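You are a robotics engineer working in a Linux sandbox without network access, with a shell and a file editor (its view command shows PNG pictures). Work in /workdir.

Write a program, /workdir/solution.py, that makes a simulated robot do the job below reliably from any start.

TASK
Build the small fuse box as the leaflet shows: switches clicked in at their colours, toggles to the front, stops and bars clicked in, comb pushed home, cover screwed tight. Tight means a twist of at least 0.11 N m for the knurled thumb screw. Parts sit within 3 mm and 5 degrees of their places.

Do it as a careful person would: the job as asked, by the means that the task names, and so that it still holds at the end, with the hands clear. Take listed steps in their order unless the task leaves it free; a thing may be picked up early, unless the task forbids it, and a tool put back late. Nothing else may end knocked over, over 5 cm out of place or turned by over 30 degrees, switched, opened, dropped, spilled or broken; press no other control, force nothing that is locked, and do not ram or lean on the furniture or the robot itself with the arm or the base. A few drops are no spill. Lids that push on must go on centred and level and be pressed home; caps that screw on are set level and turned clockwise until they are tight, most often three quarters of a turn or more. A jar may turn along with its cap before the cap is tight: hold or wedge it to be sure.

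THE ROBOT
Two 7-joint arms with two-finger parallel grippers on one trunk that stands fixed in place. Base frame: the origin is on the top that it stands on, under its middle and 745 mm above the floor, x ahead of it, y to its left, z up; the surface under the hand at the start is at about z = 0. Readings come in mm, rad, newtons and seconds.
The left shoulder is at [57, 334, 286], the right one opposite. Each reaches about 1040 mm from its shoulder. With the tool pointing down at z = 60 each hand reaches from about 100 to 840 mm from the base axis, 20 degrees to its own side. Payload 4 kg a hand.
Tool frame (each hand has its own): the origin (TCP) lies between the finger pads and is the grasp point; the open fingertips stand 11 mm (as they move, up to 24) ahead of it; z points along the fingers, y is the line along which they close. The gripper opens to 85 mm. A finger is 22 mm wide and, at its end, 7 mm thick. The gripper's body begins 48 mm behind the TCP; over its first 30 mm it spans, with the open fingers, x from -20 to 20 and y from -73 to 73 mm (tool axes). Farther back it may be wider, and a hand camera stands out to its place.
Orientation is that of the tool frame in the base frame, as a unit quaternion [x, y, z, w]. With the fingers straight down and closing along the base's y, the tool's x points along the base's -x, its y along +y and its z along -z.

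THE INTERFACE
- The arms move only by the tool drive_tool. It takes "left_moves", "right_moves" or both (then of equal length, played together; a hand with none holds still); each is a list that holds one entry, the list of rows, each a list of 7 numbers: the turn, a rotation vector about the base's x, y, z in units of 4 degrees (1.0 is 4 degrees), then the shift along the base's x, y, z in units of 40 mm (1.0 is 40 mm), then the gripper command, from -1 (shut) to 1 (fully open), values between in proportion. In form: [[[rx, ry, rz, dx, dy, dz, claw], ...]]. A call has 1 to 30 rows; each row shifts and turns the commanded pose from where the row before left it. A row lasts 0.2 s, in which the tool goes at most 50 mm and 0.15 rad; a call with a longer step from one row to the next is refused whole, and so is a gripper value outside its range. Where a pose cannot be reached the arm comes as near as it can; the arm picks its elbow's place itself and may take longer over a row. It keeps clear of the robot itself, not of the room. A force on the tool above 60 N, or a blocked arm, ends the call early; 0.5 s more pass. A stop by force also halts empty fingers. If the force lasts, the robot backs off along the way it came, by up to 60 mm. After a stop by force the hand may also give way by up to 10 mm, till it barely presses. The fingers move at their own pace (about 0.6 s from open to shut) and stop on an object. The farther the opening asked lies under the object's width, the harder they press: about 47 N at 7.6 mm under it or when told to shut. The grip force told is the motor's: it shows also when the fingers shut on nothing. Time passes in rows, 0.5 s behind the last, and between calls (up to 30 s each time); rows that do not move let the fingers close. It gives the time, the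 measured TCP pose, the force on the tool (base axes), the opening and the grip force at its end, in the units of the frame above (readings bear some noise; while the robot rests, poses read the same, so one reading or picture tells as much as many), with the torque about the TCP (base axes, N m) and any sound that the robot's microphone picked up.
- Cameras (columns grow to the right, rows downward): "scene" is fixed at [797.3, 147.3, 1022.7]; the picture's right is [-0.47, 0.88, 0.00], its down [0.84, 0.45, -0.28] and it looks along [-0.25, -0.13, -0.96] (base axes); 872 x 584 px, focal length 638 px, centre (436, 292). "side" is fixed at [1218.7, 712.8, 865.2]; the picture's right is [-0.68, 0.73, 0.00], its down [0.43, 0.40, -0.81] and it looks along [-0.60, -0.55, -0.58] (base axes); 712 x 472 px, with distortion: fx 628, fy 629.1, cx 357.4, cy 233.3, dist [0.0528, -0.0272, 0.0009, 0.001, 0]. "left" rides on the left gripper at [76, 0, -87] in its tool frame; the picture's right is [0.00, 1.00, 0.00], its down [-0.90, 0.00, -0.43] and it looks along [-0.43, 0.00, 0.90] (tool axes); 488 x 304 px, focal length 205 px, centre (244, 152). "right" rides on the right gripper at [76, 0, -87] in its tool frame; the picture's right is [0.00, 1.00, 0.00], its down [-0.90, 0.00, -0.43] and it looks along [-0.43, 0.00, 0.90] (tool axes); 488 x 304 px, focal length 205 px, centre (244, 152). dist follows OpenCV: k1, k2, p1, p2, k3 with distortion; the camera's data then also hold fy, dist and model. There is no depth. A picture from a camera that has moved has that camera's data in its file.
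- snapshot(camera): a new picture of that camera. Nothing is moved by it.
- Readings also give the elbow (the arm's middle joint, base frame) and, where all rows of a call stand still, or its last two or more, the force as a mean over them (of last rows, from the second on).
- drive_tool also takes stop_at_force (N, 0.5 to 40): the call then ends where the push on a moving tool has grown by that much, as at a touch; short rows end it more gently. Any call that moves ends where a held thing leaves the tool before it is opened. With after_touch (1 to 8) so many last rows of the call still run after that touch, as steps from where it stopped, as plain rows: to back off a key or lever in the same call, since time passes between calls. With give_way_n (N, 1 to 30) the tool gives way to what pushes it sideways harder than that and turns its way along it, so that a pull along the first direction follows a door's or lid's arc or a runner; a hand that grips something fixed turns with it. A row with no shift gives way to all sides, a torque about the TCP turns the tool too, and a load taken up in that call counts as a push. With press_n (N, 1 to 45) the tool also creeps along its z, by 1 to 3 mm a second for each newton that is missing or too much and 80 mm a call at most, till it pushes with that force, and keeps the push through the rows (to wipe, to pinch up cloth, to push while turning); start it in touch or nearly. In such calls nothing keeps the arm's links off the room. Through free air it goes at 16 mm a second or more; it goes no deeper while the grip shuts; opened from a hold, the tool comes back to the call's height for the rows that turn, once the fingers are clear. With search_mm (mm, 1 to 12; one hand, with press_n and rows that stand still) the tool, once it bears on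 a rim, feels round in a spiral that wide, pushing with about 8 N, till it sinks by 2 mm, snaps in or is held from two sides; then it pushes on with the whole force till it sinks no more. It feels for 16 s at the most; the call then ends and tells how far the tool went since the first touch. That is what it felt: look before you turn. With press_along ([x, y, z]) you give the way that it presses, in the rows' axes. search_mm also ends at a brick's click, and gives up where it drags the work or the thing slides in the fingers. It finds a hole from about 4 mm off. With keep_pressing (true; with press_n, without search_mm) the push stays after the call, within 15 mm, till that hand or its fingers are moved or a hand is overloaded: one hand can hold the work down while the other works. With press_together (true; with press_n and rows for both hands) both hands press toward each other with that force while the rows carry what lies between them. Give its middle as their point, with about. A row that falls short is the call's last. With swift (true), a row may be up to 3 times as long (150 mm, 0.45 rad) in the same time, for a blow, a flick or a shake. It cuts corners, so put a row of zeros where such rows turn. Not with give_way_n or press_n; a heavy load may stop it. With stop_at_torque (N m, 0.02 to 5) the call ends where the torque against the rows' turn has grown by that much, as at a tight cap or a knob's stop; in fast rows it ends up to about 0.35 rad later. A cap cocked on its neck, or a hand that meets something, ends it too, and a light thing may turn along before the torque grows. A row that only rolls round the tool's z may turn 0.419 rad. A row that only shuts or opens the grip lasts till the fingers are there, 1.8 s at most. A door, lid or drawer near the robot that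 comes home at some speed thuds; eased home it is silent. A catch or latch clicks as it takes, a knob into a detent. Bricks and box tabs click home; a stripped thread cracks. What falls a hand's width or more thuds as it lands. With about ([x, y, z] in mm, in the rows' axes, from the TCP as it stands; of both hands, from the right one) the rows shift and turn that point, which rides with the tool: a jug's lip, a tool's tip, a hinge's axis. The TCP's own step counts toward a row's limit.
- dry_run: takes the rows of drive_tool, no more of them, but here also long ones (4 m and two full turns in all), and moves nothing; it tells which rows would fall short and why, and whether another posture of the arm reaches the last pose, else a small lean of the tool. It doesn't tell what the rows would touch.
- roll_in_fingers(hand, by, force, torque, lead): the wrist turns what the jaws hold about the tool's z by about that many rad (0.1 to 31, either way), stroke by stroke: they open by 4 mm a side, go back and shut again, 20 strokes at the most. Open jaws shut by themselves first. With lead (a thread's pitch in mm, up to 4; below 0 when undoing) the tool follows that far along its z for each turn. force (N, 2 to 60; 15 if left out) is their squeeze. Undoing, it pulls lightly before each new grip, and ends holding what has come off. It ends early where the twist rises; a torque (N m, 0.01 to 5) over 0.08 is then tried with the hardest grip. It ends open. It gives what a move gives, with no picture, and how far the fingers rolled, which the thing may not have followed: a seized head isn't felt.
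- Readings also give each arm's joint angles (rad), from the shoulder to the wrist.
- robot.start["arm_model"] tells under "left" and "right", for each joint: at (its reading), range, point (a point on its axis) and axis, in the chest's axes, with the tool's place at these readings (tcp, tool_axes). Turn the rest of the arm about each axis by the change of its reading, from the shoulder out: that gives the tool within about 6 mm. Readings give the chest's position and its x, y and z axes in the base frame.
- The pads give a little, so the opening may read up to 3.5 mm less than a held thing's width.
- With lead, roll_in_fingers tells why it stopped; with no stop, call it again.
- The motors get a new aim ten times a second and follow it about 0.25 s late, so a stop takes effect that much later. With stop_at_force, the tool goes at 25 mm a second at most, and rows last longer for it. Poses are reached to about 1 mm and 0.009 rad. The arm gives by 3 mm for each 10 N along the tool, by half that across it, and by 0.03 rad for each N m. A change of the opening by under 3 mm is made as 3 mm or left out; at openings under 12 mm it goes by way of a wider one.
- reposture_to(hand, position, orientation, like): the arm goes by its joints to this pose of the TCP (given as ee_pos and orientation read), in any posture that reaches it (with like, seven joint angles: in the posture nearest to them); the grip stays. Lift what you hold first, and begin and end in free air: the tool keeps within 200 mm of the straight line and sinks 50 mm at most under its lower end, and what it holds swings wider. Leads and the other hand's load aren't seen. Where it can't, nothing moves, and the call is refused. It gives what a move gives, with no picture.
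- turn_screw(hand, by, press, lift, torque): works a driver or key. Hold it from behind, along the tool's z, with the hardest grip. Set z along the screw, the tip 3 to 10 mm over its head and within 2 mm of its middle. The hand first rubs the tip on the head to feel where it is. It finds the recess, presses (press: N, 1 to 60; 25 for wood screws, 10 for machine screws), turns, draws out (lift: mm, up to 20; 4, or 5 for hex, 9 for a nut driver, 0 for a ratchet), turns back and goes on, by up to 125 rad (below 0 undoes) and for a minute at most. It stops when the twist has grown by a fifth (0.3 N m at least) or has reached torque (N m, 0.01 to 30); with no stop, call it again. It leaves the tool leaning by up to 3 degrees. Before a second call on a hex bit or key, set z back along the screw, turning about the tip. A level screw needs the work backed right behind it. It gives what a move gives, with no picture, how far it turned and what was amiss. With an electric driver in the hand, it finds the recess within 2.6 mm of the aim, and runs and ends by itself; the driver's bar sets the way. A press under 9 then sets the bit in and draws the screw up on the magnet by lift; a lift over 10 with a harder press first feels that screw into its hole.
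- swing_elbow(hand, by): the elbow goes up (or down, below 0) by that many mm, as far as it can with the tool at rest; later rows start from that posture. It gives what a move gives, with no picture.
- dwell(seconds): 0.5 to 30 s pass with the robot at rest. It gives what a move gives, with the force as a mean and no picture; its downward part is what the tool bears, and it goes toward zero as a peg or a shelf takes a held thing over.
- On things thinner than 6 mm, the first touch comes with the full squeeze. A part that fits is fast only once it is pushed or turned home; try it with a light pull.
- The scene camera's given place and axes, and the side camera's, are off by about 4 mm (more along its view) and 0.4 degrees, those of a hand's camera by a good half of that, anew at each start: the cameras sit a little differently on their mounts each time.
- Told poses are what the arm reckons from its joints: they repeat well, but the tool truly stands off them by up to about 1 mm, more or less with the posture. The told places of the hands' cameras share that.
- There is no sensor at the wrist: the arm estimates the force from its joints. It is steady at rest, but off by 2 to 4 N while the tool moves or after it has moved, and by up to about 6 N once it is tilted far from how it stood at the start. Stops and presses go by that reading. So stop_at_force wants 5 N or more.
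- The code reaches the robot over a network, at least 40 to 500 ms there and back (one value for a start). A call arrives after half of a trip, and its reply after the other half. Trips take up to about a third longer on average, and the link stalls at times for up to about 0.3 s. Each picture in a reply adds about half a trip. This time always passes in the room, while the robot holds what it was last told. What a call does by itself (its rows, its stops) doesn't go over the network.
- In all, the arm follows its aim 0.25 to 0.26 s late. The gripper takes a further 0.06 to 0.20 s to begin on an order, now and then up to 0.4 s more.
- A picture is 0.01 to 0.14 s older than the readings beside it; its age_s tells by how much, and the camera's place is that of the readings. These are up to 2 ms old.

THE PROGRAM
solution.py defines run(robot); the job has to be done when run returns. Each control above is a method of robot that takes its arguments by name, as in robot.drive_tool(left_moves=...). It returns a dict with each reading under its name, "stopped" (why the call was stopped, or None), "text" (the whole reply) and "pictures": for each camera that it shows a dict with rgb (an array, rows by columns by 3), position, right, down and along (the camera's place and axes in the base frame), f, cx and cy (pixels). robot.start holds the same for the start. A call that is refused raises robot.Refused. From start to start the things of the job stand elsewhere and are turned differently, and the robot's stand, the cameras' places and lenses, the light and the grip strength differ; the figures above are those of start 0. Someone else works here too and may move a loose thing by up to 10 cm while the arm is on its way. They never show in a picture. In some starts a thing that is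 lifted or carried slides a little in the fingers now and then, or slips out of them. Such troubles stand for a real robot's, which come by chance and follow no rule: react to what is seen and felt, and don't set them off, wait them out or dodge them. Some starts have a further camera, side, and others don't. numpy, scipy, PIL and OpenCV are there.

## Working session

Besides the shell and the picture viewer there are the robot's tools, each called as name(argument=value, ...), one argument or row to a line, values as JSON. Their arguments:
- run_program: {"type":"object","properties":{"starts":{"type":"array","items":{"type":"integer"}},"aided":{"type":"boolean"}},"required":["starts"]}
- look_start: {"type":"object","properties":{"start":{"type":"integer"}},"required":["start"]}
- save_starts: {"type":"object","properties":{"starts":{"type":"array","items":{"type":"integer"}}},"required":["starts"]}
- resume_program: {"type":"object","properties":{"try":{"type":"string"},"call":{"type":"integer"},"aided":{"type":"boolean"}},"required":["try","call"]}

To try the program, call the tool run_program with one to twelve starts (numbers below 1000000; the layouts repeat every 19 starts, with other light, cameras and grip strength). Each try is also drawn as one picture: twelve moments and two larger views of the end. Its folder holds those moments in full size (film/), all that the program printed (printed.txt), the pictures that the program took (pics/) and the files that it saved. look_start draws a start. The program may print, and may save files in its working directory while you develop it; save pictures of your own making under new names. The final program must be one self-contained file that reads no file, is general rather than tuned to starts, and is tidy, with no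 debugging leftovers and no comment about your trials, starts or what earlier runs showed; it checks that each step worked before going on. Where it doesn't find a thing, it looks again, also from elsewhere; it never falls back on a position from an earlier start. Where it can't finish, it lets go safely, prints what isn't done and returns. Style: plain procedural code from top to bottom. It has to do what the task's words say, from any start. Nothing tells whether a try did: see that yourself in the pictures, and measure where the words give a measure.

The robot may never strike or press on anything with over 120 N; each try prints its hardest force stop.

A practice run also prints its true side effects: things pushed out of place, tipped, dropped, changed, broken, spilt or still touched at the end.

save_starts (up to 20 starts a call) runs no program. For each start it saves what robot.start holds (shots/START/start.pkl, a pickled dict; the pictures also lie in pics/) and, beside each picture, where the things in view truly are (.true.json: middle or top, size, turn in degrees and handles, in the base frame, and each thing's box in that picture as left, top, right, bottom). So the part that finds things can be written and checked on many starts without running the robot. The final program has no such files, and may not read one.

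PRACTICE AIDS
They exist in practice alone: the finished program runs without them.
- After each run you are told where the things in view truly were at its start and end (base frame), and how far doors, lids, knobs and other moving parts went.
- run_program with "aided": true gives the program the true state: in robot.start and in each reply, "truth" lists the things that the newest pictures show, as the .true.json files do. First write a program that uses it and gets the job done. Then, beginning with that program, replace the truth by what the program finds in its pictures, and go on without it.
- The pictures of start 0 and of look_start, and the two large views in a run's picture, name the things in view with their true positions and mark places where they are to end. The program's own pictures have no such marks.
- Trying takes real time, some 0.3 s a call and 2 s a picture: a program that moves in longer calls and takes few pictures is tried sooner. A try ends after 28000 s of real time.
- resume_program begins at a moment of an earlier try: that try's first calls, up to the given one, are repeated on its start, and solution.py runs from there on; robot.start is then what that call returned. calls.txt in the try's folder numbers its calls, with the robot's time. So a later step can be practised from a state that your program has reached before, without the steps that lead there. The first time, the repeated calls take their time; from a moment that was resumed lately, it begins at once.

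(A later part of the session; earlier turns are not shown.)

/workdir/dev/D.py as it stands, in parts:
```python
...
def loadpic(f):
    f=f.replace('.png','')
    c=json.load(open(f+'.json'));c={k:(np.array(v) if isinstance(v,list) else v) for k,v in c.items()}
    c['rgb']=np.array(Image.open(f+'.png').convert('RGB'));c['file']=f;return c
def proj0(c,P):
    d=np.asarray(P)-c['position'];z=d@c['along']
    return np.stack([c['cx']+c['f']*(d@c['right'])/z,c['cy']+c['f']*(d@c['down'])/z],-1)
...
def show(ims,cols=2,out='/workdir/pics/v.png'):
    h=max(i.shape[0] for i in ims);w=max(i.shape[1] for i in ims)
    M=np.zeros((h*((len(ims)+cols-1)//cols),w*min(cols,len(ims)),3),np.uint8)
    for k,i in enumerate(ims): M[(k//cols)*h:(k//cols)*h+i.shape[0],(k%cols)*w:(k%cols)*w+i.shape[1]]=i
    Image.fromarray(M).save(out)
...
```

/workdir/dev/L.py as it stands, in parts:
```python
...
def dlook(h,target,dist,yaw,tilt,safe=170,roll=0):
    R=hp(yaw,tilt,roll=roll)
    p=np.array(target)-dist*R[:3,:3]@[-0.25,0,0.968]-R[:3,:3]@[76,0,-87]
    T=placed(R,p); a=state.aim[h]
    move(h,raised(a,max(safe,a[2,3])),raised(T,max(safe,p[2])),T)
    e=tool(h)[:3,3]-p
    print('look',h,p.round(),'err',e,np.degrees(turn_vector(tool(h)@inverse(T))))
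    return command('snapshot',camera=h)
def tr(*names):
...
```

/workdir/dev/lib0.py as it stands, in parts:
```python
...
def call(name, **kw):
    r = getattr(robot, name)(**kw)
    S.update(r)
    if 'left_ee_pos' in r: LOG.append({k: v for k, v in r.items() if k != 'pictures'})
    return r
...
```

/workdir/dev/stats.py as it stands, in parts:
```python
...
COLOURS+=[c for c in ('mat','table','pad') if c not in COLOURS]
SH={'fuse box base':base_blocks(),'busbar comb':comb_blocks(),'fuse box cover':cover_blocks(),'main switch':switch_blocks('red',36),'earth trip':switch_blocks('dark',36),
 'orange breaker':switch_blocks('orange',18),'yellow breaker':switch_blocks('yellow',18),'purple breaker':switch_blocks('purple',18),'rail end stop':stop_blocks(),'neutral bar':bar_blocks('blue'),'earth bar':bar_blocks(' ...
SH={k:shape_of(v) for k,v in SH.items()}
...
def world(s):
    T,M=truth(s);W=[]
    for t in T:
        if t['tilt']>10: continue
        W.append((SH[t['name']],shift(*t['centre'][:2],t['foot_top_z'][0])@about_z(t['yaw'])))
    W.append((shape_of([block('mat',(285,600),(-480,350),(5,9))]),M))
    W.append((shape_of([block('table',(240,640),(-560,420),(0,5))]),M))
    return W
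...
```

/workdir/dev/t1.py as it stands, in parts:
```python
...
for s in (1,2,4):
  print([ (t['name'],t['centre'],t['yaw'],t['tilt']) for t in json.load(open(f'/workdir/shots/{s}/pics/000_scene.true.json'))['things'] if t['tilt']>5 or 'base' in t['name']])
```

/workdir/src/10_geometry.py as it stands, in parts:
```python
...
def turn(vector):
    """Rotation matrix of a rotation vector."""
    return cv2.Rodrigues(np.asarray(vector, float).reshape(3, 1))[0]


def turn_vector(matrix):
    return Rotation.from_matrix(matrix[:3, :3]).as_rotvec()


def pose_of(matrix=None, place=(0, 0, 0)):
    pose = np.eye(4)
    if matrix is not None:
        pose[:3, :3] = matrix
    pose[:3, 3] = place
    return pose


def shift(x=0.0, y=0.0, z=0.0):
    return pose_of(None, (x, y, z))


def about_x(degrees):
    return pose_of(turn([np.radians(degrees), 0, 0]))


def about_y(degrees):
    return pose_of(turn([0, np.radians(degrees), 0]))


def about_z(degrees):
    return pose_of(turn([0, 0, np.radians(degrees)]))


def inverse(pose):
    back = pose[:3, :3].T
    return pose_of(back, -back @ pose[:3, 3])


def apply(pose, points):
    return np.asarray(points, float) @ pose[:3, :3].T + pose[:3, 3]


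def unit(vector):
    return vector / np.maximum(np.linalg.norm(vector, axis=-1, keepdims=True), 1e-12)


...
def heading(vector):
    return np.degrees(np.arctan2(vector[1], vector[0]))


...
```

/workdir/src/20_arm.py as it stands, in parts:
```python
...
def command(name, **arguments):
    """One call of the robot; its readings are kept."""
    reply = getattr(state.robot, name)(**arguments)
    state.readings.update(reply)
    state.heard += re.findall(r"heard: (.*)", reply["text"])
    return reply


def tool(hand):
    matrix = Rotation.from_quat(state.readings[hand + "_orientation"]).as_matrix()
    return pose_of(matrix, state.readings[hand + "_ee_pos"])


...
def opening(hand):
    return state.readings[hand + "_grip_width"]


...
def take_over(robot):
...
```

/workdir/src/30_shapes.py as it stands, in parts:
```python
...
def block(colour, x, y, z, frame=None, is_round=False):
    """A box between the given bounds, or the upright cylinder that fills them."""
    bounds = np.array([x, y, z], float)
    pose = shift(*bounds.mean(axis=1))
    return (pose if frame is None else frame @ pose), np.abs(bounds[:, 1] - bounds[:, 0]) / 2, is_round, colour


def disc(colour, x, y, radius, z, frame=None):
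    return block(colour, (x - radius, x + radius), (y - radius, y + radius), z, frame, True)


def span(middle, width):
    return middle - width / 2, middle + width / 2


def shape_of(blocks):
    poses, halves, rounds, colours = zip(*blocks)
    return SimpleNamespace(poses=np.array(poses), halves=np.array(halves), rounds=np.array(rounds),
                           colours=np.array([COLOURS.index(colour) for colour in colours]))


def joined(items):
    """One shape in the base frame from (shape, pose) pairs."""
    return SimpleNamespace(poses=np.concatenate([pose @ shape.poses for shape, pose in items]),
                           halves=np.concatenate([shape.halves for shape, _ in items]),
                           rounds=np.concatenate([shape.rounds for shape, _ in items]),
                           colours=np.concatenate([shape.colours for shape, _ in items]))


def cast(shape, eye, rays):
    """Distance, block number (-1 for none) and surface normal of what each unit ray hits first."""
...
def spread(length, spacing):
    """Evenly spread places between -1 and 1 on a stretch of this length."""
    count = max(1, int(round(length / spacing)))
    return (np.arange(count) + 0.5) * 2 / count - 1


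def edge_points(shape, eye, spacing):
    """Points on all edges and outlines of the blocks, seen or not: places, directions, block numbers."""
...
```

View /workdir/pics/v.png

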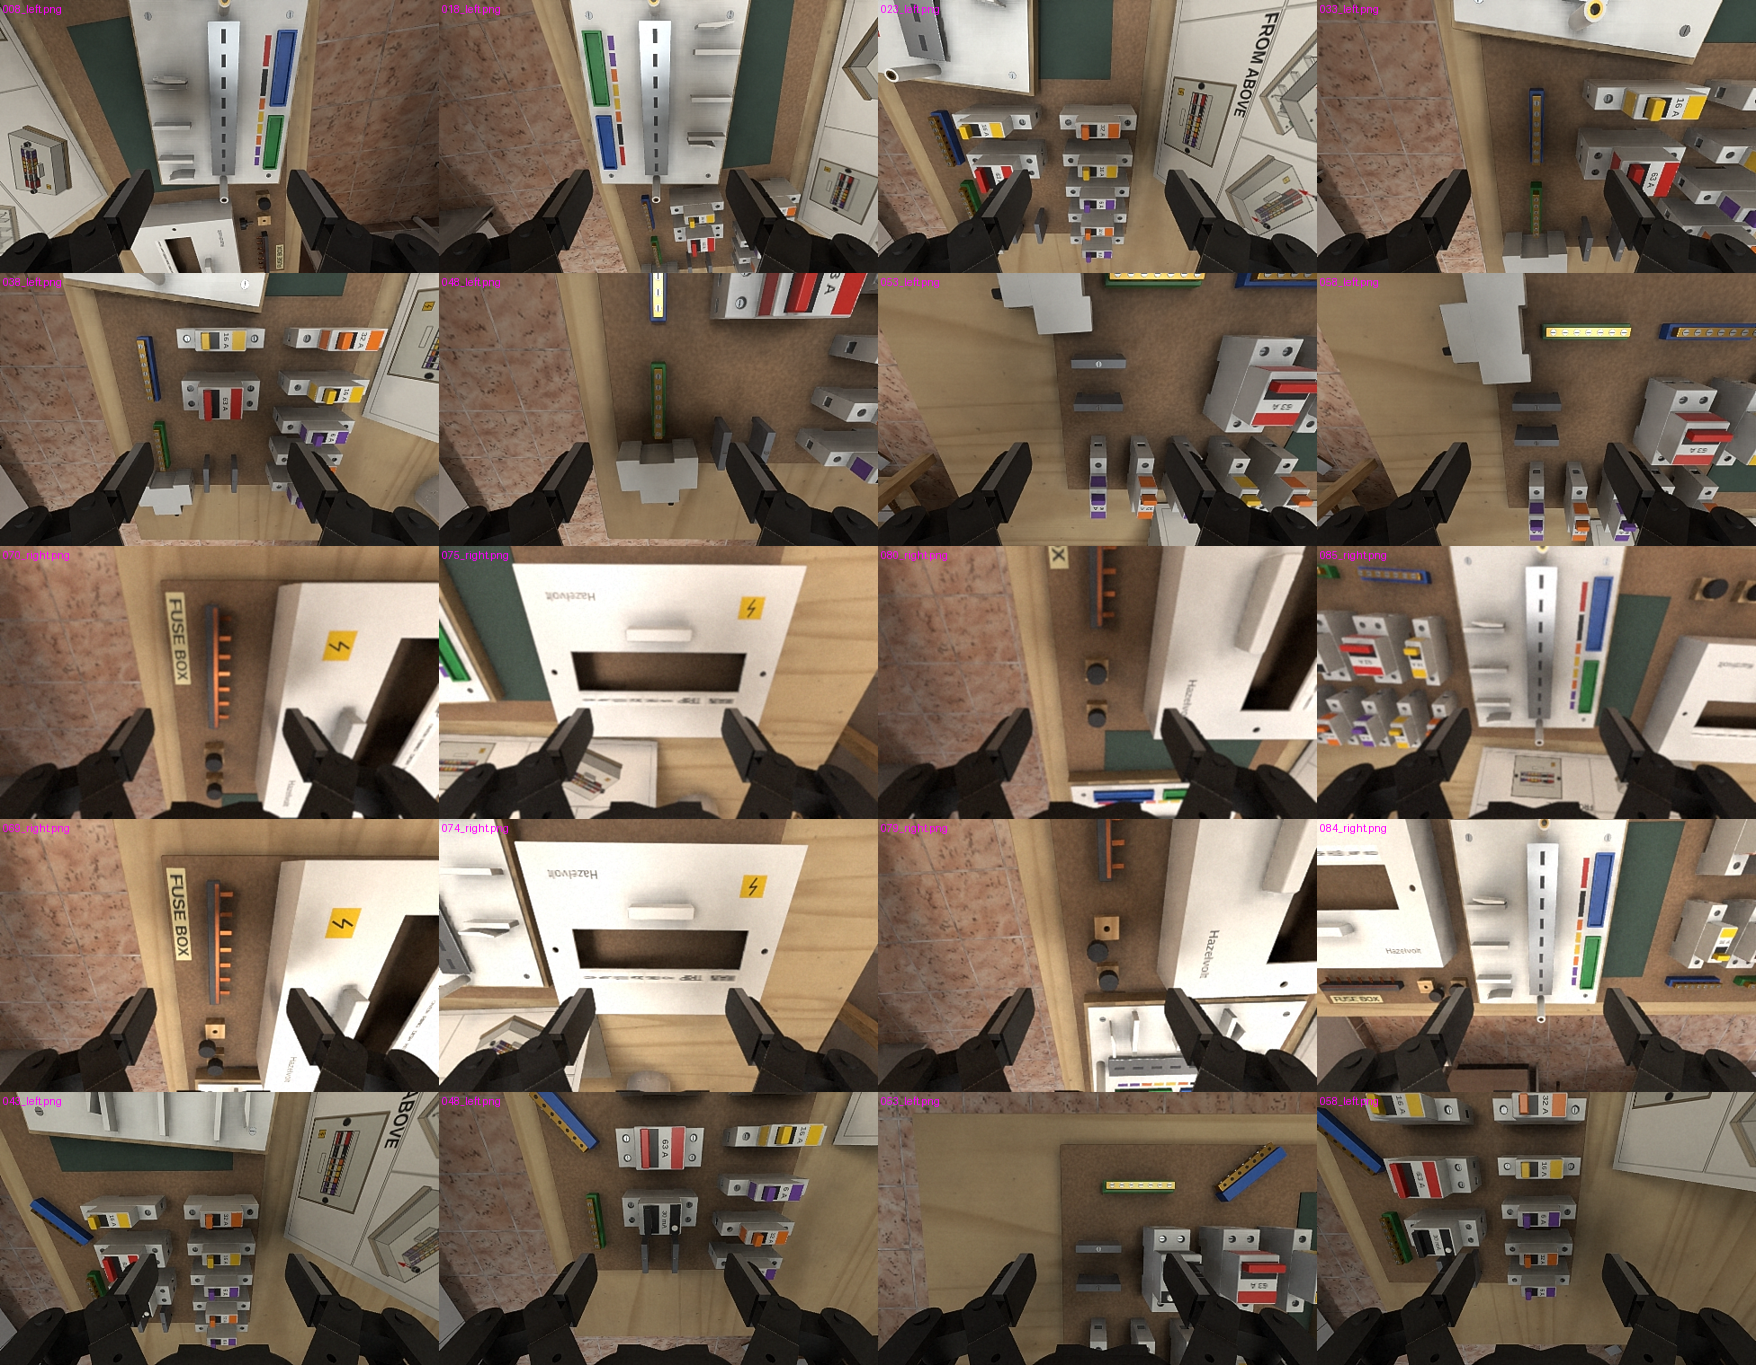

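```bash
cd /workdir; cat > src/05_colours.py <<'E'
# Colours as logarithms relative to the mat: brightness, red over green, green over blue; then their spreads.
PALETTE = {
    "mat": (0.0, 0.0, 0.0, 0.25, 0.05, 0.05),
    "pad": (-0.35, -0.55, -0.15, 0.25, 0.08, 0.06),
    "table": (0.45, -0.05, 0.05, 0.25, 0.05, 0.06),
    "white": (0.85, -0.19, -0.18, 0.25, 0.05, 0.06),
    "grey": (0.5, -0.19, -0.18, 0.35, 0.05, 0.06),
    "steel": (0.5, -0.24, -0.24, 0.4, 0.05, 0.06),
    "slate": (-0.2, -0.22, -0.25, 0.3, 0.06, 0.07),
    "dark": (-0.6, -0.19, -0.2, 0.4, 0.08, 0.08),
    "red": (0.0, 1.0, -0.2, 0.3, 0.3, 0.12),
    "orange": (0.2, 0.45, 0.6, 0.3, 0.12, 0.25),
    "yellow": (0.4, 0.0, 0.8, 0.3, 0.08, 0.3),
    "purple": (0.1, 0.1, -0.9, 0.3, 0.12, 0.2),
    "blue": (0.15, -0.72, -0.9, 0.35, 0.15, 0.2),
    "green": (0.1, -1.0, 0.1, 0.35, 0.25, 0.15),
    "brass": (0.3, 0.0, 0.6, 0.5, 0.1, 0.3),
    "copper": (0.1, 0.4, 0.3, 0.4, 0.15, 0.2),
    "wood": (0.4, 0.0, 0.15, 0.3, 0.06, 0.1),
}
COLOURS = list(PALETTE)
E
python - <<'E'
s=open('/workdir/src/30_shapes.py').read()
s=s.rstrip()+'''


def surface_points(shape, count):
    """About so many points spread over the outside: places, normals, the area each stands for, colours."""
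    faces = []
    for pose, half, is_round, colour in zip(shape.poses, shape.halves, shape.rounds, shape.colours):
        for axis in (2,) if is_round else range(3):
            area = (np.pi if is_round else 4) * half.prod() / half[axis]
            faces += [(area, pose, half, is_round, colour, axis, side) for side in (1, -1)]
        if is_round:
            faces.append((4 * np.pi * half[0] * half[2], pose, half, True, colour, 0, 0))
    share, columns = sum(face[0] for face in faces) / count, []
    for area, pose, half, is_round, colour, axis, side in faces:
        if area < 0.1 * share:
            continue
        number = int(area / share) + 1
        even, mixed = spread(number, 1), (np.arange(number) * 1.236068 + 1) % 2 - 1
        if is_round:
            ring = np.c_[np.cos(np.pi * mixed), np.sin(np.pi * mixed), 0 * even]
            normals = 0 * ring + [0, 0, side] if side else ring
            points = normals + (ring * np.sqrt((even[:, None] + 1) / 2) if side else np.outer(even, [0, 0, 1]))
        else:
            normals = np.tile(side * np.eye(3)[axis], (number, 1))
            points = normals.copy()
            points[:, [k for k in np.argsort(-half) if k != axis]] = np.c_[even, mixed]
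        columns.append((apply(pose, points * half), normals @ pose[:3, :3].T, np.full(number, area / number),
                        np.full(number, colour)))
    places, normals, areas, colours = map(np.concatenate, zip(*columns))
    outside = ~within(shape, places + 0.05 * normals)
    return SimpleNamespace(places=places[outside], normals=normals[outside], areas=areas[outside],
                           colours=colours[outside])


def within(shape, points, margin=0.0):
    """Which points lie in the shape, or no farther than the margin from it."""
    local = np.abs((points - shape.poses[:, None, :3, 3]) @ shape.poses[:, :3, :3])
    local[shape.rounds, :, 0] = np.linalg.norm(local[shape.rounds, :, :2], axis=2)
    return (local < shape.halves[:, None] + margin).all(axis=2).any(axis=0)


def corners(shape):
    signs = np.indices((2, 2, 2)).reshape(3, -1).T * 2 - 1
    return np.concatenate([apply(pose, signs * half) for pose, half in zip(shape.poses, shape.halves)])


def heights(shape, points, margin=0.0):
    """Height of the shape, widened by the margin, under or over each point."""
    wide = SimpleNamespace(**{**vars(shape), "halves": shape.halves + margin})
    eye = np.r_[points[0, :2], 1e5]
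    rays = unit(points - eye)
    return np.maximum(eye[2] + cast(wide, eye, rays)[0] * rays[:, 2] - margin, 0)
'''
open('/workdir/src/30_shapes.py','w').write(s)
E
cat > src/40_pictures.py <<'E'
# ---------------------------------------------------------------- pictures

def picture_of(data, camera):
    """A picture with its camera's pose as told, and the hand that stands in its way."""
    axes = Rotation.from_matrix(np.c_[data["right"], data["down"], data["along"]]).as_matrix()
    rgb = np.asarray(data["rgb"], np.float32)
    picture = SimpleNamespace(camera=camera, told=pose_of(axes, data["position"]), focal=data["f"],
                              centre=np.array([data["cx"], data["cy"]]), size=np.array(rgb.shape[1::-1]),
                              rgb=cv2.GaussianBlur(rgb, (0, 0), 0.6), hand=[], tones=None)
    if camera in HANDS:
        picture.hand = [(shape_of(gripper_blocks(opening(camera), "mask")), tool(camera))]
    return picture


def look(camera):
    return picture_of(command("snapshot", camera=camera)["pictures"][camera], camera)


def camera_pose(picture):
    return picture.told @ state.mount[picture.camera]


def project(picture, points):
    local = apply(inverse(camera_pose(picture)), points)
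    return picture.centre + picture.focal * local[:, :2] / np.maximum(local[:, 2:], 1)


def cast_pixels(picture, shape, pixels):
    """Distance, block number and normal of what the shape shows at these pixels."""
    pose = camera_pose(picture)
    rays = unit(np.c_[(pixels - picture.centre) / picture.focal, np.ones(len(pixels))]) @ pose[:3, :3].T
    parts = [cast(shape, pose[:3, 3], part) for part in np.array_split(rays, len(rays) // 10000 + 1)]
    return [np.concatenate(column) for column in zip(*parts)]


def render(picture, items):
    """Colour number and distance that each second pixel should show."""
    shape = joined(items + picture.hand)
    rows, columns = np.mgrid[1:picture.size[1]:2, 1:picture.size[0]:2]
    distance, blocks, _ = cast_pixels(picture, shape, np.c_[columns.ravel(), rows.ravel()])
    colours = np.where(blocks < 0, TABLE, shape.colours[blocks])
    return colours.reshape(rows.shape), distance.reshape(rows.shape).astype(np.float32)


def tones_of(rgb):
    """Logarithmic brightness, red over green and green over blue."""
    red, green, blue = np.moveaxis(np.log(rgb + 6), -1, 0)
    return np.stack([(red + green + blue) / 3, red - green, green - blue], axis=-1)


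def balance(picture, reference):
    """Work out how badly each colour fits each pixel (0 to 1), given the tones of the mat in this picture."""
    picture.tones = tones_of(picture.rgb) - np.float32(reference)
    table = np.array(list(PALETTE.values()), np.float32)
    misses = np.array([(((picture.tones - row[:3]) / row[3:]) ** 2).sum(axis=2) for row in table])
    picture.misfit = misses / (misses + 6)
    picture.misfit[[MAT, TABLE]] = picture.misfit[[MAT, TABLE, COLOURS.index("pad")]].min(axis=0)


def prepare(picture, items):
    """Work out what a thing of each colour would explain of the picture beyond these items."""
    colours, distance = render(picture, items)
    if picture.tones is None:
        tones = tones_of(picture.rgb[1::2, 1::2])[colours == MAT]
        reference = np.median(tones, axis=0) if len(tones) > 300 else state.mat_tones[picture.camera]
        state.mat_tones[picture.camera] = reference
        balance(picture, reference)
    colours, picture.distance = [image.repeat(2, axis=0).repeat(2, axis=1) for image in (colours, distance)]
    picture.gain = np.take_along_axis(picture.misfit, colours[None], axis=0) - picture.misfit


def support(picture, surface, poses, every=1):
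    """For each pose: how many pixels a thing explains there, and how many it fills."""
    places, normals, areas, colours = [column[::every] for column in vars(surface).values()]
    places, normals = np.float32(np.c_[places, np.ones(len(places))].T), np.float32(normals.T)
    explained, filled = [], []
    for part in np.array_split(poses, len(poses) * len(areas) // 200000 + 1):
        local = np.float32(inverse(camera_pose(picture)) @ part)[:, :3]
        x, y, z = np.moveaxis(local @ places, 1, 0)
        eyes = -np.einsum("nij,ni->nj", local[:, :, :3], local[:, :, 3])
        facing = np.maximum(eyes @ normals - (places[:3] * normals).sum(axis=0), 0)
        scale = np.float32(picture.focal) / np.maximum(z, 20)
        column, row = (x * scale + picture.centre[0]).astype(int), (y * scale + picture.centre[1]).astype(int)
        seen = (column > 0) & (column < picture.size[0]) & (row > 0) & (row < picture.size[1])
        pixel = (row * picture.size[0] + column) * seen
        seen &= x * x + y * y + z * z < (picture.distance.take(pixel) + 1.5) ** 2
        weight = facing * seen * (scale * scale * scale) * np.float32(areas * every / picture.focal)
        explained.append((weight * picture.gain.take(pixel + colours * picture.distance.size)).sum(axis=1))
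        filled.append(weight.sum(axis=1))
    return np.concatenate(explained), np.concatenate(filled)


def moved_about(poses, offsets, angles):
    """Every pose turned about its own upright by each angle and shifted by each offset."""
    turns = np.array([about_z(angle)[:3, :3] for angle in angles])
    result = np.tile(np.asarray(poses)[:, None, None], (1, len(angles), len(offsets), 1, 1))
    result[..., :3, :3] = turns[None, :, None] @ result[..., :3, :3]
    result[..., :offsets.shape[1], 3] += offsets
    return result.reshape(-1, 4, 4)


def grid(half_x, half_y, step):
    axes = [np.arange(-int(half / step), int(half / step) + 1) * step for half in (half_x, half_y)]
    return np.stack(np.meshgrid(*axes), axis=-1).reshape(-1, 2)


def polish(picture, kind, pose):
    """The pose near this one that explains most, with what it explains."""
    for part in (1, 0.5, 0.5, 0.25, 0.25, 0.12):
        step = kind.step * part
        poses = moved_about([pose @ shift(*kind.middle)], grid(step, step, step), np.array([0, -10, 10]) * part)
        poses = poses @ shift(*-kind.middle)
        scores = support(picture, kind.surface, poses)[0]
        pose = poses[scores.argmax()]
    return scores.max(), pose


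def search(picture, kind, spots, count=1):
    """The best poses of a kind of thing that rests with its middle on one of the spots: (score, pose) pairs."""
    poses = moved_about(kind.rests, spots, np.arange(0, kind.period, 15)) @ shift(*-kind.middle)
    if len(poses) > 3000:
        poses = poses[np.argsort(-support(picture, kind.surface, poses, 4)[0])[:3000]]
    poses = poses[np.argsort(-support(picture, kind.surface, poses)[0])]
    found = []
    while len(poses) and len(found) < count:
        found.append(polish(picture, kind, poses[0]))
        apart = np.linalg.norm((poses - poses[0])[:, :3] @ np.r_[kind.middle, 1], axis=1) > 2.5 * kind.step
        poses = poses[apart | (np.abs(poses - poses[0])[:, :3, :3].max(axis=(1, 2)) > 0.8)]
    return sorted(found, key=lambda pair: -pair[0])


def visible_edges(picture, shape, pose, others):
    """Edge points of a shape that the picture should show: places, pixels, directions across them, tone steps."""
    scene, eye = joined([(shape, pose)] + others + picture.hand), camera_pose(picture)[:3, 3]
    own = joined([(shape, pose)])
    spacing = max(2.5 * np.linalg.norm(pose[:3, 3] - eye) / picture.focal, shape.halves.max() / 30)
    places, directions, blocks = edge_points(own, eye, spacing)
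    pixels = project(picture, places)
    inside = ((pixels > 5) & (pixels < picture.size - 5)).all(axis=1)
    places, directions, blocks, pixels = places[inside], directions[inside], blocks[inside], pixels[inside]
    across = unit(project(picture, places + 0.1 * directions) - pixels) @ [[0, 1], [-1, 0]]
    near = [cast_pixels(picture, scene, pixels + side * across) for side in (-0.05, 0.05)]
    keep = np.abs(np.minimum(near[0][0], near[1][0]) - np.linalg.norm(places - eye, axis=1)) < 0.6
    keep &= (near[0][1] == blocks) | (near[1][1] == blocks)
    places, pixels, across = places[keep], pixels[keep], across[keep]
    sides = [cast_pixels(picture, scene, pixels + side * across) for side in (-1.2, 1.2)]
    first, second = [np.where(blocks < 0, TABLE, scene.colours[blocks]) for _, blocks, _ in sides]
    keep = (first != second) | ((sides[0][2] * sides[1][2]).sum(axis=1) < 0.5)
    keep &= (first != MASK) & (second != MASK)
    means = np.array(list(PALETTE.values()))[:, :3]
    return places[keep], pixels[keep], across[keep], (means[second] - means[first])[keep]


def edge_offsets(picture, pixels, across, expected, reach):
    """How far across each expected edge the picture shows one, and how clearly (0 to 1)."""
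    steps = np.arange(-reach - 1, reach + 1.01, 0.5)
    lines = pixels[:, None] + steps[:, None] * across[:, None] - 0.5
    along = (across @ [[0, 1], [-1, 0]])[:, None]
    profile = sum(cv2.remap(picture.rgb, np.float32(lines + aside * along), None, cv2.INTER_CUBIC,
                            borderMode=cv2.BORDER_REPLICATE) for aside in (-1, 0, 1)).clip(0) / 3
    slope = np.linalg.norm(profile[:, 2:] - profile[:, :-2], axis=2)
    tones = tones_of(profile)
    change = (tones[:, 2:] - tones[:, :-2]) * [1, 2, 2]
    agreement = (unit(change) * unit(expected * [1, 2, 2])[:, None]).sum(axis=2)
    clarity = np.clip(np.linalg.norm(change, axis=2) / 0.2 - 0.15, 0, 1) * np.clip(0.6 + 0.6 * agreement, 0, 1)
    peaks = (slope[:, 1:-1] >= slope[:, 2:]) & (slope[:, 1:-1] > slope[:, :-2])
    clarity = clarity[:, 1:-1] * peaks
    best = (clarity * np.exp(-(steps[2:-2] / reach) ** 2)).argmax(axis=1)
    rows = np.arange(len(best))
    before, peak, after = [slope[rows, best + k] for k in range(3)]
    return steps[best + 2] + np.clip(0.25 * (before - after) / (before - 2 * peak + after - 1e-6), -0.25, 0.25), \
        clarity[rows, best]


def nudge(values):
    """A small shift (mm) and turn (degrees) as a pose."""
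    return pose_of(turn(np.radians(values[3:])), values[:3])


def fit(pictures, shape, start, slack, others, mount_slack=None, reaches=(6, 4, 3, 2, 1.5, 1.5), pivot=np.eye(4)):
    """Fit a shape's edges to pictures of one camera; with mount_slack the camera's mount is fitted as well.

    The slack says how far the pose may shift and turn in the pivot's axes (given in the shape's frame).
    Gives the pose and the share of its edges that the pictures show.
    """
    camera, values = pictures[0].camera, np.zeros(12)
    mount, spreads = state.mount[camera], np.r_[slack, np.full(6, 1e-4) if mount_slack is None else mount_slack]
    pose, share = start, 0.0
    for reach in reaches:
        columns = []
        for picture in pictures:
            places, pixels, across, expected = visible_edges(picture, shape, pose, others)
            if len(places) < 8:
                continue
            own, lens = pose @ pivot, camera_pose(picture)
            changes = [frame @ nudge(sign * 0.01 * small) @ inverse(frame)
                       for frame, sign in ((own, 1), (lens, -1)) for small in np.eye(6)]
            slopes = [((project(picture, apply(change, places)) - pixels) * across).sum(axis=1) / 0.01
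                      for change in changes]
            columns.append((np.transpose(slopes), *edge_offsets(picture, pixels, across, expected, reach)))
        if not columns:
            return start, 0.0
        slopes, offsets, clarity = map(np.concatenate, zip(*columns))
        step = np.zeros(12)
        for _ in range(6):
            weights = clarity / (1 + ((offsets - slopes @ step) / (0.3 * reach)) ** 2) / (0.5 * reach) ** 2
            step = np.linalg.solve(slopes.T @ (slopes * weights[:, None]) + np.diag(spreads ** -2.0),
                                   slopes.T @ (weights * offsets) - values / spreads ** 2)
        values += step
        pose, state.mount[camera] = start @ pivot @ nudge(values[:6]) @ inverse(pivot), mount @ nudge(values[6:])
        share = np.mean((clarity > 0.15) & (np.abs(offsets - slopes @ step) < 0.9))
    return pose, share
E
python - <<'E'
s=open('/workdir/src/05_colours.py').read()
s=s.replace('''    "wood": (0.4, 0.0, 0.15, 0.3, 0.06, 0.1),
''','''    "wood": (0.4, 0.0, 0.15, 0.3, 0.06, 0.1),
    "mask": (-1.0, -0.19, -0.2, 0.4, 0.08, 0.08),
''')+'MAT, TABLE, MASK = map(COLOURS.index, ("mat", "table", "mask"))\n'
open('/workdir/src/05_colours.py','w').write(s)
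E
cat > src/35_parts.py <<'E'
# ---------------------------------------------------------------- the kit (mm; y to the back, z up from the foot)

MAT_TOP, PAD_TOP = 9.0, 11.0
MAT_X, MAT_Y = 421.0, 162.0
PLATE_TOP, RAIL_TOP, RAIL_Y = 22.0, 29.5, 5.0
POST_X, POST_TOP = 113.2, 69.0
POCKET_X, POCKET_Y = 50.0, 76.0
RIB_TOP, COMB_X, COMB_Y = 37.0, 27.0, -38.0
NOTCH, SHOULDER, NOSE_TOP = 5.5, 44.0, 66.0
COVER_TOP, HANDLE_Y = 50.5, -39.0
SWITCH_ROW = [("red", 36), ("dark", 36), ("orange", 18), ("yellow", 18), ("yellow", 18), ("orange", 18),
              ("purple", 18), ("purple", 18)]
SWITCH_X = np.cumsum([width for _, width in SWITCH_ROW]) - [width / 2 for _, width in SWITCH_ROW] - 90


def switch_blocks(colour, width):
    side, top = span(0, width - 0.4), span(NOSE_TOP, 0.4)
    blocks = [block("grey", side, (-42.5, 42.5), (NOTCH, SHOULDER)),
              block("grey", side, (-42.5, -18.2), (0, NOTCH + 1)),
              block("grey", side, (18.2, 42.5), (0, NOTCH + 1)),
              block("grey", side, (-22.5, 22.5), (SHOULDER - 1, NOSE_TOP)),
              block(colour, span(0, width - 2.6), (10.2, 21.1), top),
              block("dark", span(0, width - 4.6), (-16.9, -0.9), top),
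              block(colour, span(0, width - 5), (-15.8, -9.4), (NOSE_TOP, 74)),
              block(colour, span(0, width - 2.6), span(-22.5, 0.4), (48.6, 64.7))]
    for x in np.arange(9 - width / 2, width / 2, 18):
        for end in (1, -1):
            blocks.append(disc("slate", x, 33.1 * end, 3.3, span(SHOULDER, 0.2)))
            blocks.append(block("dark", span(x, 9), span(42.5 * end, 0.2), (17.4, 23.5)))
    return blocks


def stop_blocks():
    side = span(0, 7.8)
    return [block("slate", side, (-24, 24), (NOTCH, 34)),
            block("slate", side, (-24, -18.2), (0, NOTCH + 1)), block("slate", side, (18.2, 24), (0, NOTCH + 1))]


def bar_blocks(colour):
    return [block(colour, (-40, 40), (-7, 7), (0, 12)), block("brass", span(0, 74), span(0, 7.8), (11, 21.6))]


def comb_blocks():
    return [block("slate", span(0, 131.6), (-11.5, 0.2), (0, 13.6)),
            block("copper", span(0, 127), (-4.3, -0.4), span(13.6, 0.6)),
            *[block("copper", span(18 * tooth, 4.3), (-1, 11.4), (6, 7.5)) for tooth in range(-3, 4)]]


def screw_blocks():
    return [disc("dark", 0, 0, 11, (12, 26)), disc("dark", 0, 0, 2.5, (0, 13))]


def holder_blocks():
    return [block("wood", (-12, 12), (-12, 12), (0, 12)), disc("dark", 0, 0, 2.8, span(12, 0.2))]


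def cover_blocks():
    lid, wall, paint = (COVER_TOP - 2.5, COVER_TOP), (0, COVER_TOP), span(COVER_TOP, 0.2)
    blocks = [block("white", (-125, 125), (-95, RAIL_Y - 23.3), lid),
              block("white", (-125, 125), (RAIL_Y + 23.3, 95), lid),
              block("white", span(0, 59.5), span(HANDLE_Y, 11.5), (COVER_TOP - 1, 68)),
              block("yellow", (-96.2, -74.3), (-70.8, -51.4), paint)]
    for end in (1, -1):
        blocks += [block("white", (90.4 * end, 125 * end), (-95, 95), lid),
                   block("white", (122.5 * end, 125 * end), (-95, 95), wall),
                   block("white", (-125, 125), (92.5 * end, 95 * end), wall),
                   disc("dark", POST_X * end, RAIL_Y, 3.1, paint)]
    return blocks


def base_blocks():
    paint, rim = span(PLATE_TOP, 0.2), (PLATE_TOP, 26.4)
    blocks = [block("wood", (-130, 130), (-99, 99), (0, 16.2)),
              block("white", span(0, 250.2), span(0, 190.2), (15, PLATE_TOP)),
              block("steel", span(0, 204.7), span(RAIL_Y, 34.9), (RAIL_TOP - 1.2, RAIL_TOP))]
    blocks += [block(colour, span(x, width - 3.4), (52.9, 59.3), paint)
               for x, (colour, width) in zip(SWITCH_X, SWITCH_ROW)]
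    blocks += [block("dark", span(25 * slot, 13.7), span(RAIL_Y, 4.6), span(RAIL_TOP, 0.2))
               for slot in np.arange(-3.5, 4)]
    blocks += [block("white", span(x, 5.7), (-89, -39.5), (PLATE_TOP, RIB_TOP)) for x in (-35, 18, 71)]
    for colour, end in (("blue", -1), ("green", 1)):
        pocket = shift(POCKET_X * end, POCKET_Y)
        guide = shift(COMB_X + 68.5 * end, -39.6) @ about_z(4.7 * end)
        blocks += [block(colour, (-41, 41), (-8, 8), span(PLATE_TOP, 0.6), pocket),
                   block("white", span(0, 3.3), (-35.4, 0), (PLATE_TOP, 44.5), guide),
                   disc("white", POST_X * end, RAIL_Y, 5.9, (PLATE_TOP, POST_TOP)),
                   disc("brass", POST_X * end, RAIL_Y, 3.4, span(POST_TOP, 0.2))]
        for side in (1, -1):
            blocks += [block(colour, (-43.5, 43.5), (7.6 * side, 10.3 * side), rim, pocket),
                       block(colour, (40.8 * side, 43.5 * side), (-10.3, 10.3), rim, pocket),
                       disc("steel", 108.2 * end, 77.2 * side, 3.7, span(PLATE_TOP, 0.6))]
    return blocks


def bench_blocks():
    """The mat with the table top round it."""
    return [block("mat", (-MAT_X, MAT_X), (-MAT_Y, MAT_Y), (0, 4)),
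            block("table", (-MAT_X - 30, MAT_X + 30), (-MAT_Y - 25, MAT_Y + 25), (-0.5, 0.1))]


def fingertip(width):
    """How far the fingertips stand ahead of the TCP at this opening."""
    return np.sqrt(57.4 ** 2 - (width / 2 - 5.5) ** 2) - 32.8


def gripper_blocks(width, colour="dark"):
    """The hand in its tool frame."""
    tip, inner = fingertip(width), width / 2
    knuckle = np.array([65 + 0.12 * width, -66 - 0.3 * width])
    blocks = [block(colour, (-20, 20), (-42, 42), (-105, -48))]
    for side in (about_z(0), about_z(180)):
        blocks += [block(colour, (-11, 11), (inner, inner + 7), (tip - 37, tip), side),
                   block(colour, (-9, 9), (inner + 6, inner + 13), (tip - 40, tip - 6), side),
                   block(colour, (-14, 14), (inner + 3, inner + 21), (tip - 52, tip - 36), side)]
        for start, end, across in (([inner + 25, tip - 44], knuckle - [7, 0], 14), ([inner + 8, tip - 46], [13, -80], 20)):
            way = np.subtract(end, start)
            link = side @ shift(0, *start) @ about_x(heading(way))
            blocks.append(block(colour, (-across, across), (-3, np.hypot(*way)), (-7, 7), link))
    return blocks


def wrist_blocks():
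    """What stands behind the hand: the wrist, a plug and the camera."""
    return [disc("dark", 0, 0, 45, (-330, -102)), block("dark", (-56, -30), (-18, 18), (-124, -86)),
            block("dark", (35, 100), (-21, 21), (-128, -86))]


def kind_of(blocks, rests, period=360, step=4.0, points=700):
    """A kind of thing: its shape and the ways it can rest, as poses of its middle over the origin."""
    shape = shape_of(blocks)
    low, high = corners(shape).min(axis=0), corners(shape).max(axis=0)
    middle = (low + high) / 2
    rests = [shift(z=np.abs(rest[2, :3]) @ (high - middle)) @ rest for rest in [np.eye(4), *rests]]
    return SimpleNamespace(shape=shape, middle=middle, size=high - low, rests=rests, period=period, step=step,
                           surface=surface_points(shape, points))


KINDS = {
    "bench": kind_of(bench_blocks(), [], 180, 16.0, 5000),
    "base": kind_of(base_blocks(), [], 360, 10.0, 3000),
    "cover": kind_of(cover_blocks(), [], 360, 10.0, 3000),
    "comb": kind_of(comb_blocks(), [about_x(90), about_x(180)]),
    "end stop": kind_of(stop_blocks(), [about_y(90), about_y(-90), about_x(90), about_x(-90)], 180, 3.0),
    "blue bar": kind_of(bar_blocks("blue"), [about_x(90), about_x(-90)], 180),
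    "green bar": kind_of(bar_blocks("green"), [about_x(90), about_x(-90)], 180),
    "screw": kind_of(screw_blocks(), [about_x(90), about_x(180)], 360, 3.0, 400),
    "holder": kind_of(holder_blocks(), [], 90, 3.0, 400),
    **{colour + " switch": kind_of(switch_blocks(colour, width), [about_y(90), about_y(-90), about_x(90), about_x(-90)])
       for colour, width in SWITCH_ROW},
}
E
cat > dev/V.py <<'E'
"""offline vision helpers on the data runs"""
from D import *
import time
NAME={'fuse box base':'base','busbar comb':'comb','fuse box cover':'cover','main switch':'red switch','earth trip':'dark switch','orange breaker':'orange switch','yellow breaker':'yellow switch','purple breaker':'purple switch','rail end stop':'end stop','neutral bar':'blue bar','earth bar':'green bar','knurled thumb screw':'screw'}
DATA=sorted(glob.glob('/workdir/runs/02[12]_start*'),key=lambda d:int(d.split('start')[-1]))
def num(d): return int(d.split('start')[-1])
def reset(s=0):
    take_over(SimpleNamespace(start=pickle.load(open(f'/workdir/shots/{s}/start.pkl','rb'))))
    state.mount={c:np.eye(4) for c in ('scene','side','left','right')}; state.mat_tones={}
    st=state.robot.start;c=st['pictures']['left']
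    state.cam_in_tool=inverse(tool('left'))@pose_of(Rotation.from_matrix(np.c_[c['right'],c['down'],c['along']]).as_matrix(),c['position'])
def pic(f,width=85):
    c=loadpic(f);cam=f.replace('.png','').split('_')[-1]
    p=picture_of(c,cam);p.file=f;p.raw=c['rgb']
    if cam in HANDS: p.hand=[(shape_of(gripper_blocks(width,'mask')),p.told@inverse(state.cam_in_tool))]
    return p
def truth(s):
    T=json.load(open(f'/workdir/shots/{s}/pics/000_scene.true.json'))['things']
    ms=[t for t in T if t['name']=='main switch'][0]
    M=shift(*ms['centre'][:2],0)@about_z(ms['yaw']-90)@shift(-467,-175)
    W=[(NAME[t['name']],shift(*t['centre'][:2],t['foot_top_z'][0])@about_z(t['yaw'])) for t in T if t['tilt']<3]
    W+=[('holder',M@shift(560,y,9)) for y in(-285,-230)]
    return W,M@shift(442.5,-66,5)@about_z(90),T
def items(W): return [(KINDS[k].shape,p) for k,p in W]
def overlay(p,W,s=2,others=[]):
    im=cv2.resize(p.raw,None,fx=s,fy=s,interpolation=cv2.INTER_CUBIC)
    for i,(k,q) in enumerate(W):
        for u,v in visible_edges(p,KINDS[k].shape,q,items(W[:i]+W[i+1:])+others)[1]: im[int(v*s),int(u*s)]=(0,255,0);im[int(v*s),int(u*s)-1]=(255,0,255)
    return im
E
cat > dev/t2.py <<'E'
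from V import *
print({k:len(v.surface.areas) for k,v in KINDS.items()})
for d in DATA[:14]:
    s=num(d);reset(s);W,B,T=truth(s)
    for cam in('left','right'):
        fs=sorted(glob.glob(d+f'/pics/*_{cam}.png'))[1:]
        P=[pic(f) for f in (fs[:3] if cam=='left' else fs[-3:])]
        k,b=W[0];t=time.time()
        q,sh=fit(P,KINDS['base'].shape,b,[3,3,.3,.1,.1,2],items(W[1:]+[('bench',B)]),[2.5]*3+[.3]*3)
        e=inverse(b)@q
        print(s,cam,round(sh,2),e[:3,3],np.degrees(turn_vector(e)),'mount',state.mount[cam][:3,3],np.degrees(turn_vector(state.mount[cam])),round(time.time()-t,1))
show([overlay(p,W+[('bench',B)]) for p in P]+[overlay(pic(fs[0]),W+[('bench',B)])])
E
cd dev; python t2.py
```

```text
{'bench': 2789, 'base': 1820, 'cover': 2877, 'comb': 643, 'end stop': 674, 'blue bar': 583, 'green bar': 583, 'screw': 392, 'holder': 394, 'red switch': 489, 'dark switch': 489, 'orange switch': 546, 'yellow switch': 546, 'purple switch': 546}
0 left 0.85 [-0.9  -1.3   0.01] [-0.08  0.12  0.05] mount [ 1.53 -0.66 -1.49] [ 0.01 -0.04  0.  ] 0.5
0 right 0.81 [-0.05  0.13 -0.03] [-0.09  0.06 -0.09] mount [ 0.1  -0.38 -2.3 ] [ 0.26 -0.01  0.01] 0.4
1 left 0.85 [ 0.68 -0.14  0.01] [-0.06  0.07 -0.09] mount [-0.75 -0.83  0.59] [-0.22  0.02  0.06] 0.4
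1 right 0.84 [-0.55  0.44  0.04] [0.02 0.01 0.2 ] mount [-1.46  0.79  3.85] [-0.09  0.05  0.06] 0.4
2 left 0.78 [ 1.3  -0.35  0.61] [-0.09 -0.15 -0.83] mount [1.9  3.2  3.04] [-0.09 -0.58  0.65] 0.4
2 right 0.81 [0.72 0.08 0.03] [0.04 0.03 0.03] mount [-2.18  2.07  2.95] [-0.14  0.03  0.04] 0.4
3 left 0.83 [1.55 0.45 0.31] [ 0.02 -0.14  0.17] mount [ 1.81 -1.99  1.5 ] [-0.08  0.1  -0.13] 0.4
3 right 0.77 [ 0.29 -0.97 -0.04] [-0.03 -0.06 -0.14] mount [ 0.13  2.53 -1.85] [-0.02  0.11  0.04] 0.4
4 left 0.82 [ 1.32 -0.43  0.07] [-0.14 -0.    0.49] mount [-0.62 -2.58  5.6 ] [-0.14 -0.09  0.  ] 0.5
4 right 0.79 [ 0.01 -0.16 -0.08] [-0.25 -0.    0.3 ] mount [ 0.09  0.64 -5.98] [0.12 0.1  0.07] 0.5
5 left 0.83 [ 0.38 -0.73 -0.03] [-0.05  0.06  0.12] mount [-2.11  0.28 -1.86] [-0.06  0.07  0.09] 0.5
5 right 0.81 [-0.77  1.66 -0.23] [ 0.05  0.09 -0.25] mount [ 1.22 -0.68 -1.05] [ 0.05 -0.02  0.5 ] 0.4
6 left 0.85 [-0.48 -0.15 -0.33] [0.02 0.01 0.03] mount [-1.05  1.06  0.33] [-0.09 -0.08 -0.14] 0.4
6 right 0.83 [ 0.28 -1.31  0.01] [-0.    0.12 -0.13] mount [-0.43 -0.75  0.22] [0.04 0.11 0.05] 0.5
7 left 0.79 [-0.75  1.48  0.12] [ 0.14 -0.09 -0.  ] mount [-0.61 -0.76 -2.88] [ 0.13 -0.12 -0.34] 0.5
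7 right 0.72 [0.1  0.63 0.01] [ 0.01 -0.09 -0.3 ] mount [1.63 1.59 1.42] [ 0.09 -0.06 -0.06] 0.5
9 left 0.84 [ 0.83  0.01 -0.02] [ 0.14 -0.   -0.26] mount [ 2.19 -0.74 -1.25] [-0.08 -0.02 -0.02] 0.5
9 right 0.8 [0.72 1.25 0.66] [ 0.14  0.09 -0.67] mount [-2.52 -0.99 -1.83] [0.08 0.01 0.48] 0.5
13 left 0.72 [-0.04 -0.06  0.07] [0.09 0.09 0.14] mount [ 1.47 -1.42  4.71] [-0.15  0.15  0.06] 0.5
13 right 0.82 [ 0.33 -0.29  0.05] [0.09 0.01 0.11] mount [-1.46 -2.58  2.97] [-0.18  0.06  0.07] 0.5
14 left 0.86 [-0.44  0.49  0.03] [ 0.07  0.07 -0.04] mount [0.25 0.82 3.42] [0.19 0.07 0.05] 0.4
14 right 0.78 [ 0.03 -0.75  0.01] [-0.03  0.06 -0.1 ] mount [-0.56 -0.13  0.75] [0.2  0.04 0.03] 0.4
16 left 0.75 [ 0.6  -0.12 -0.02] [ 0.08  0.04 -0.21] mount [-0.48 -0.57 -1.69] [-0.07  0.23  0.1 ] 0.4
16 right 0.82 [-0.09 -0.36  0.01] [ 0.05 -0.01 -0.3 ] mount [0.85 0.28 0.46] [ 0.07 -0.09 -0.05] 0.5
18 left 0.87 [-0.24  0.95 -0.03] [ 0.09 -0.06  0.03] mount [-0.04 -0.8  -1.29] [-0.19 -0.06 -0.04] 0.4
18 right 0.83 [ 0.63 -0.36  0.71] [-0.08 -0.01  0.05] mount [-2.14  1.12  3.45] [-0.06  0.32  0.27] 0.5
27 left 0.81 [ 0.75 -0.46  0.02] [ 0.1  -0.1  -0.18] mount [ 1.47 -0.78  0.78] [ 0.23 -0.   -0.09] 0.5
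27 right 0.73 [ 0.21  0.43 -0.  ] [ 0.02 -0.13 -0.28] mount [1.26 1.61 0.32] [-0.08 -0.21 -0.16] 0.6
```

```bash
cd /workdir/dev; cat > t3.py <<'E'
from V import *
ims=[]
for d in [DATA[i] for i in (1,4,9,13)]:
    s=num(d);reset(s);W,B,T=truth(s)
    cam='right'
    fs=sorted(glob.glob(d+f'/pics/*_{cam}.png'))[1:]
    P=[pic(f) for f in fs[-3:]]
    k,b=W[0]
    q,sh=fit(P,KINDS['base'].shape,b,[3,3,.1,.02,.02,2],items(W[1:]+[('bench',B)]),[2.5]*3+[.3]*3)
    p=pic(fs[1]);g=p.hand[0][1];p.hand=[]
    im=cv2.resize((255*(p.raw/255)**.6).astype(np.uint8),None,fx=6,fy=6,interpolation=cv2.INTER_CUBIC)
    for u,v in visible_edges(p,shape_of(gripper_blocks(85)),g,[])[1]: cv2.circle(im,(int(u*6),int(v*6)),1,(0,255,0),-1)
    ims+=[im[170*6:260*6,70*6:190*6],im[170*6:260*6,298*6:418*6]]
show(ims[:6],2)
E
python t3.py
```

```text
(no output)
```

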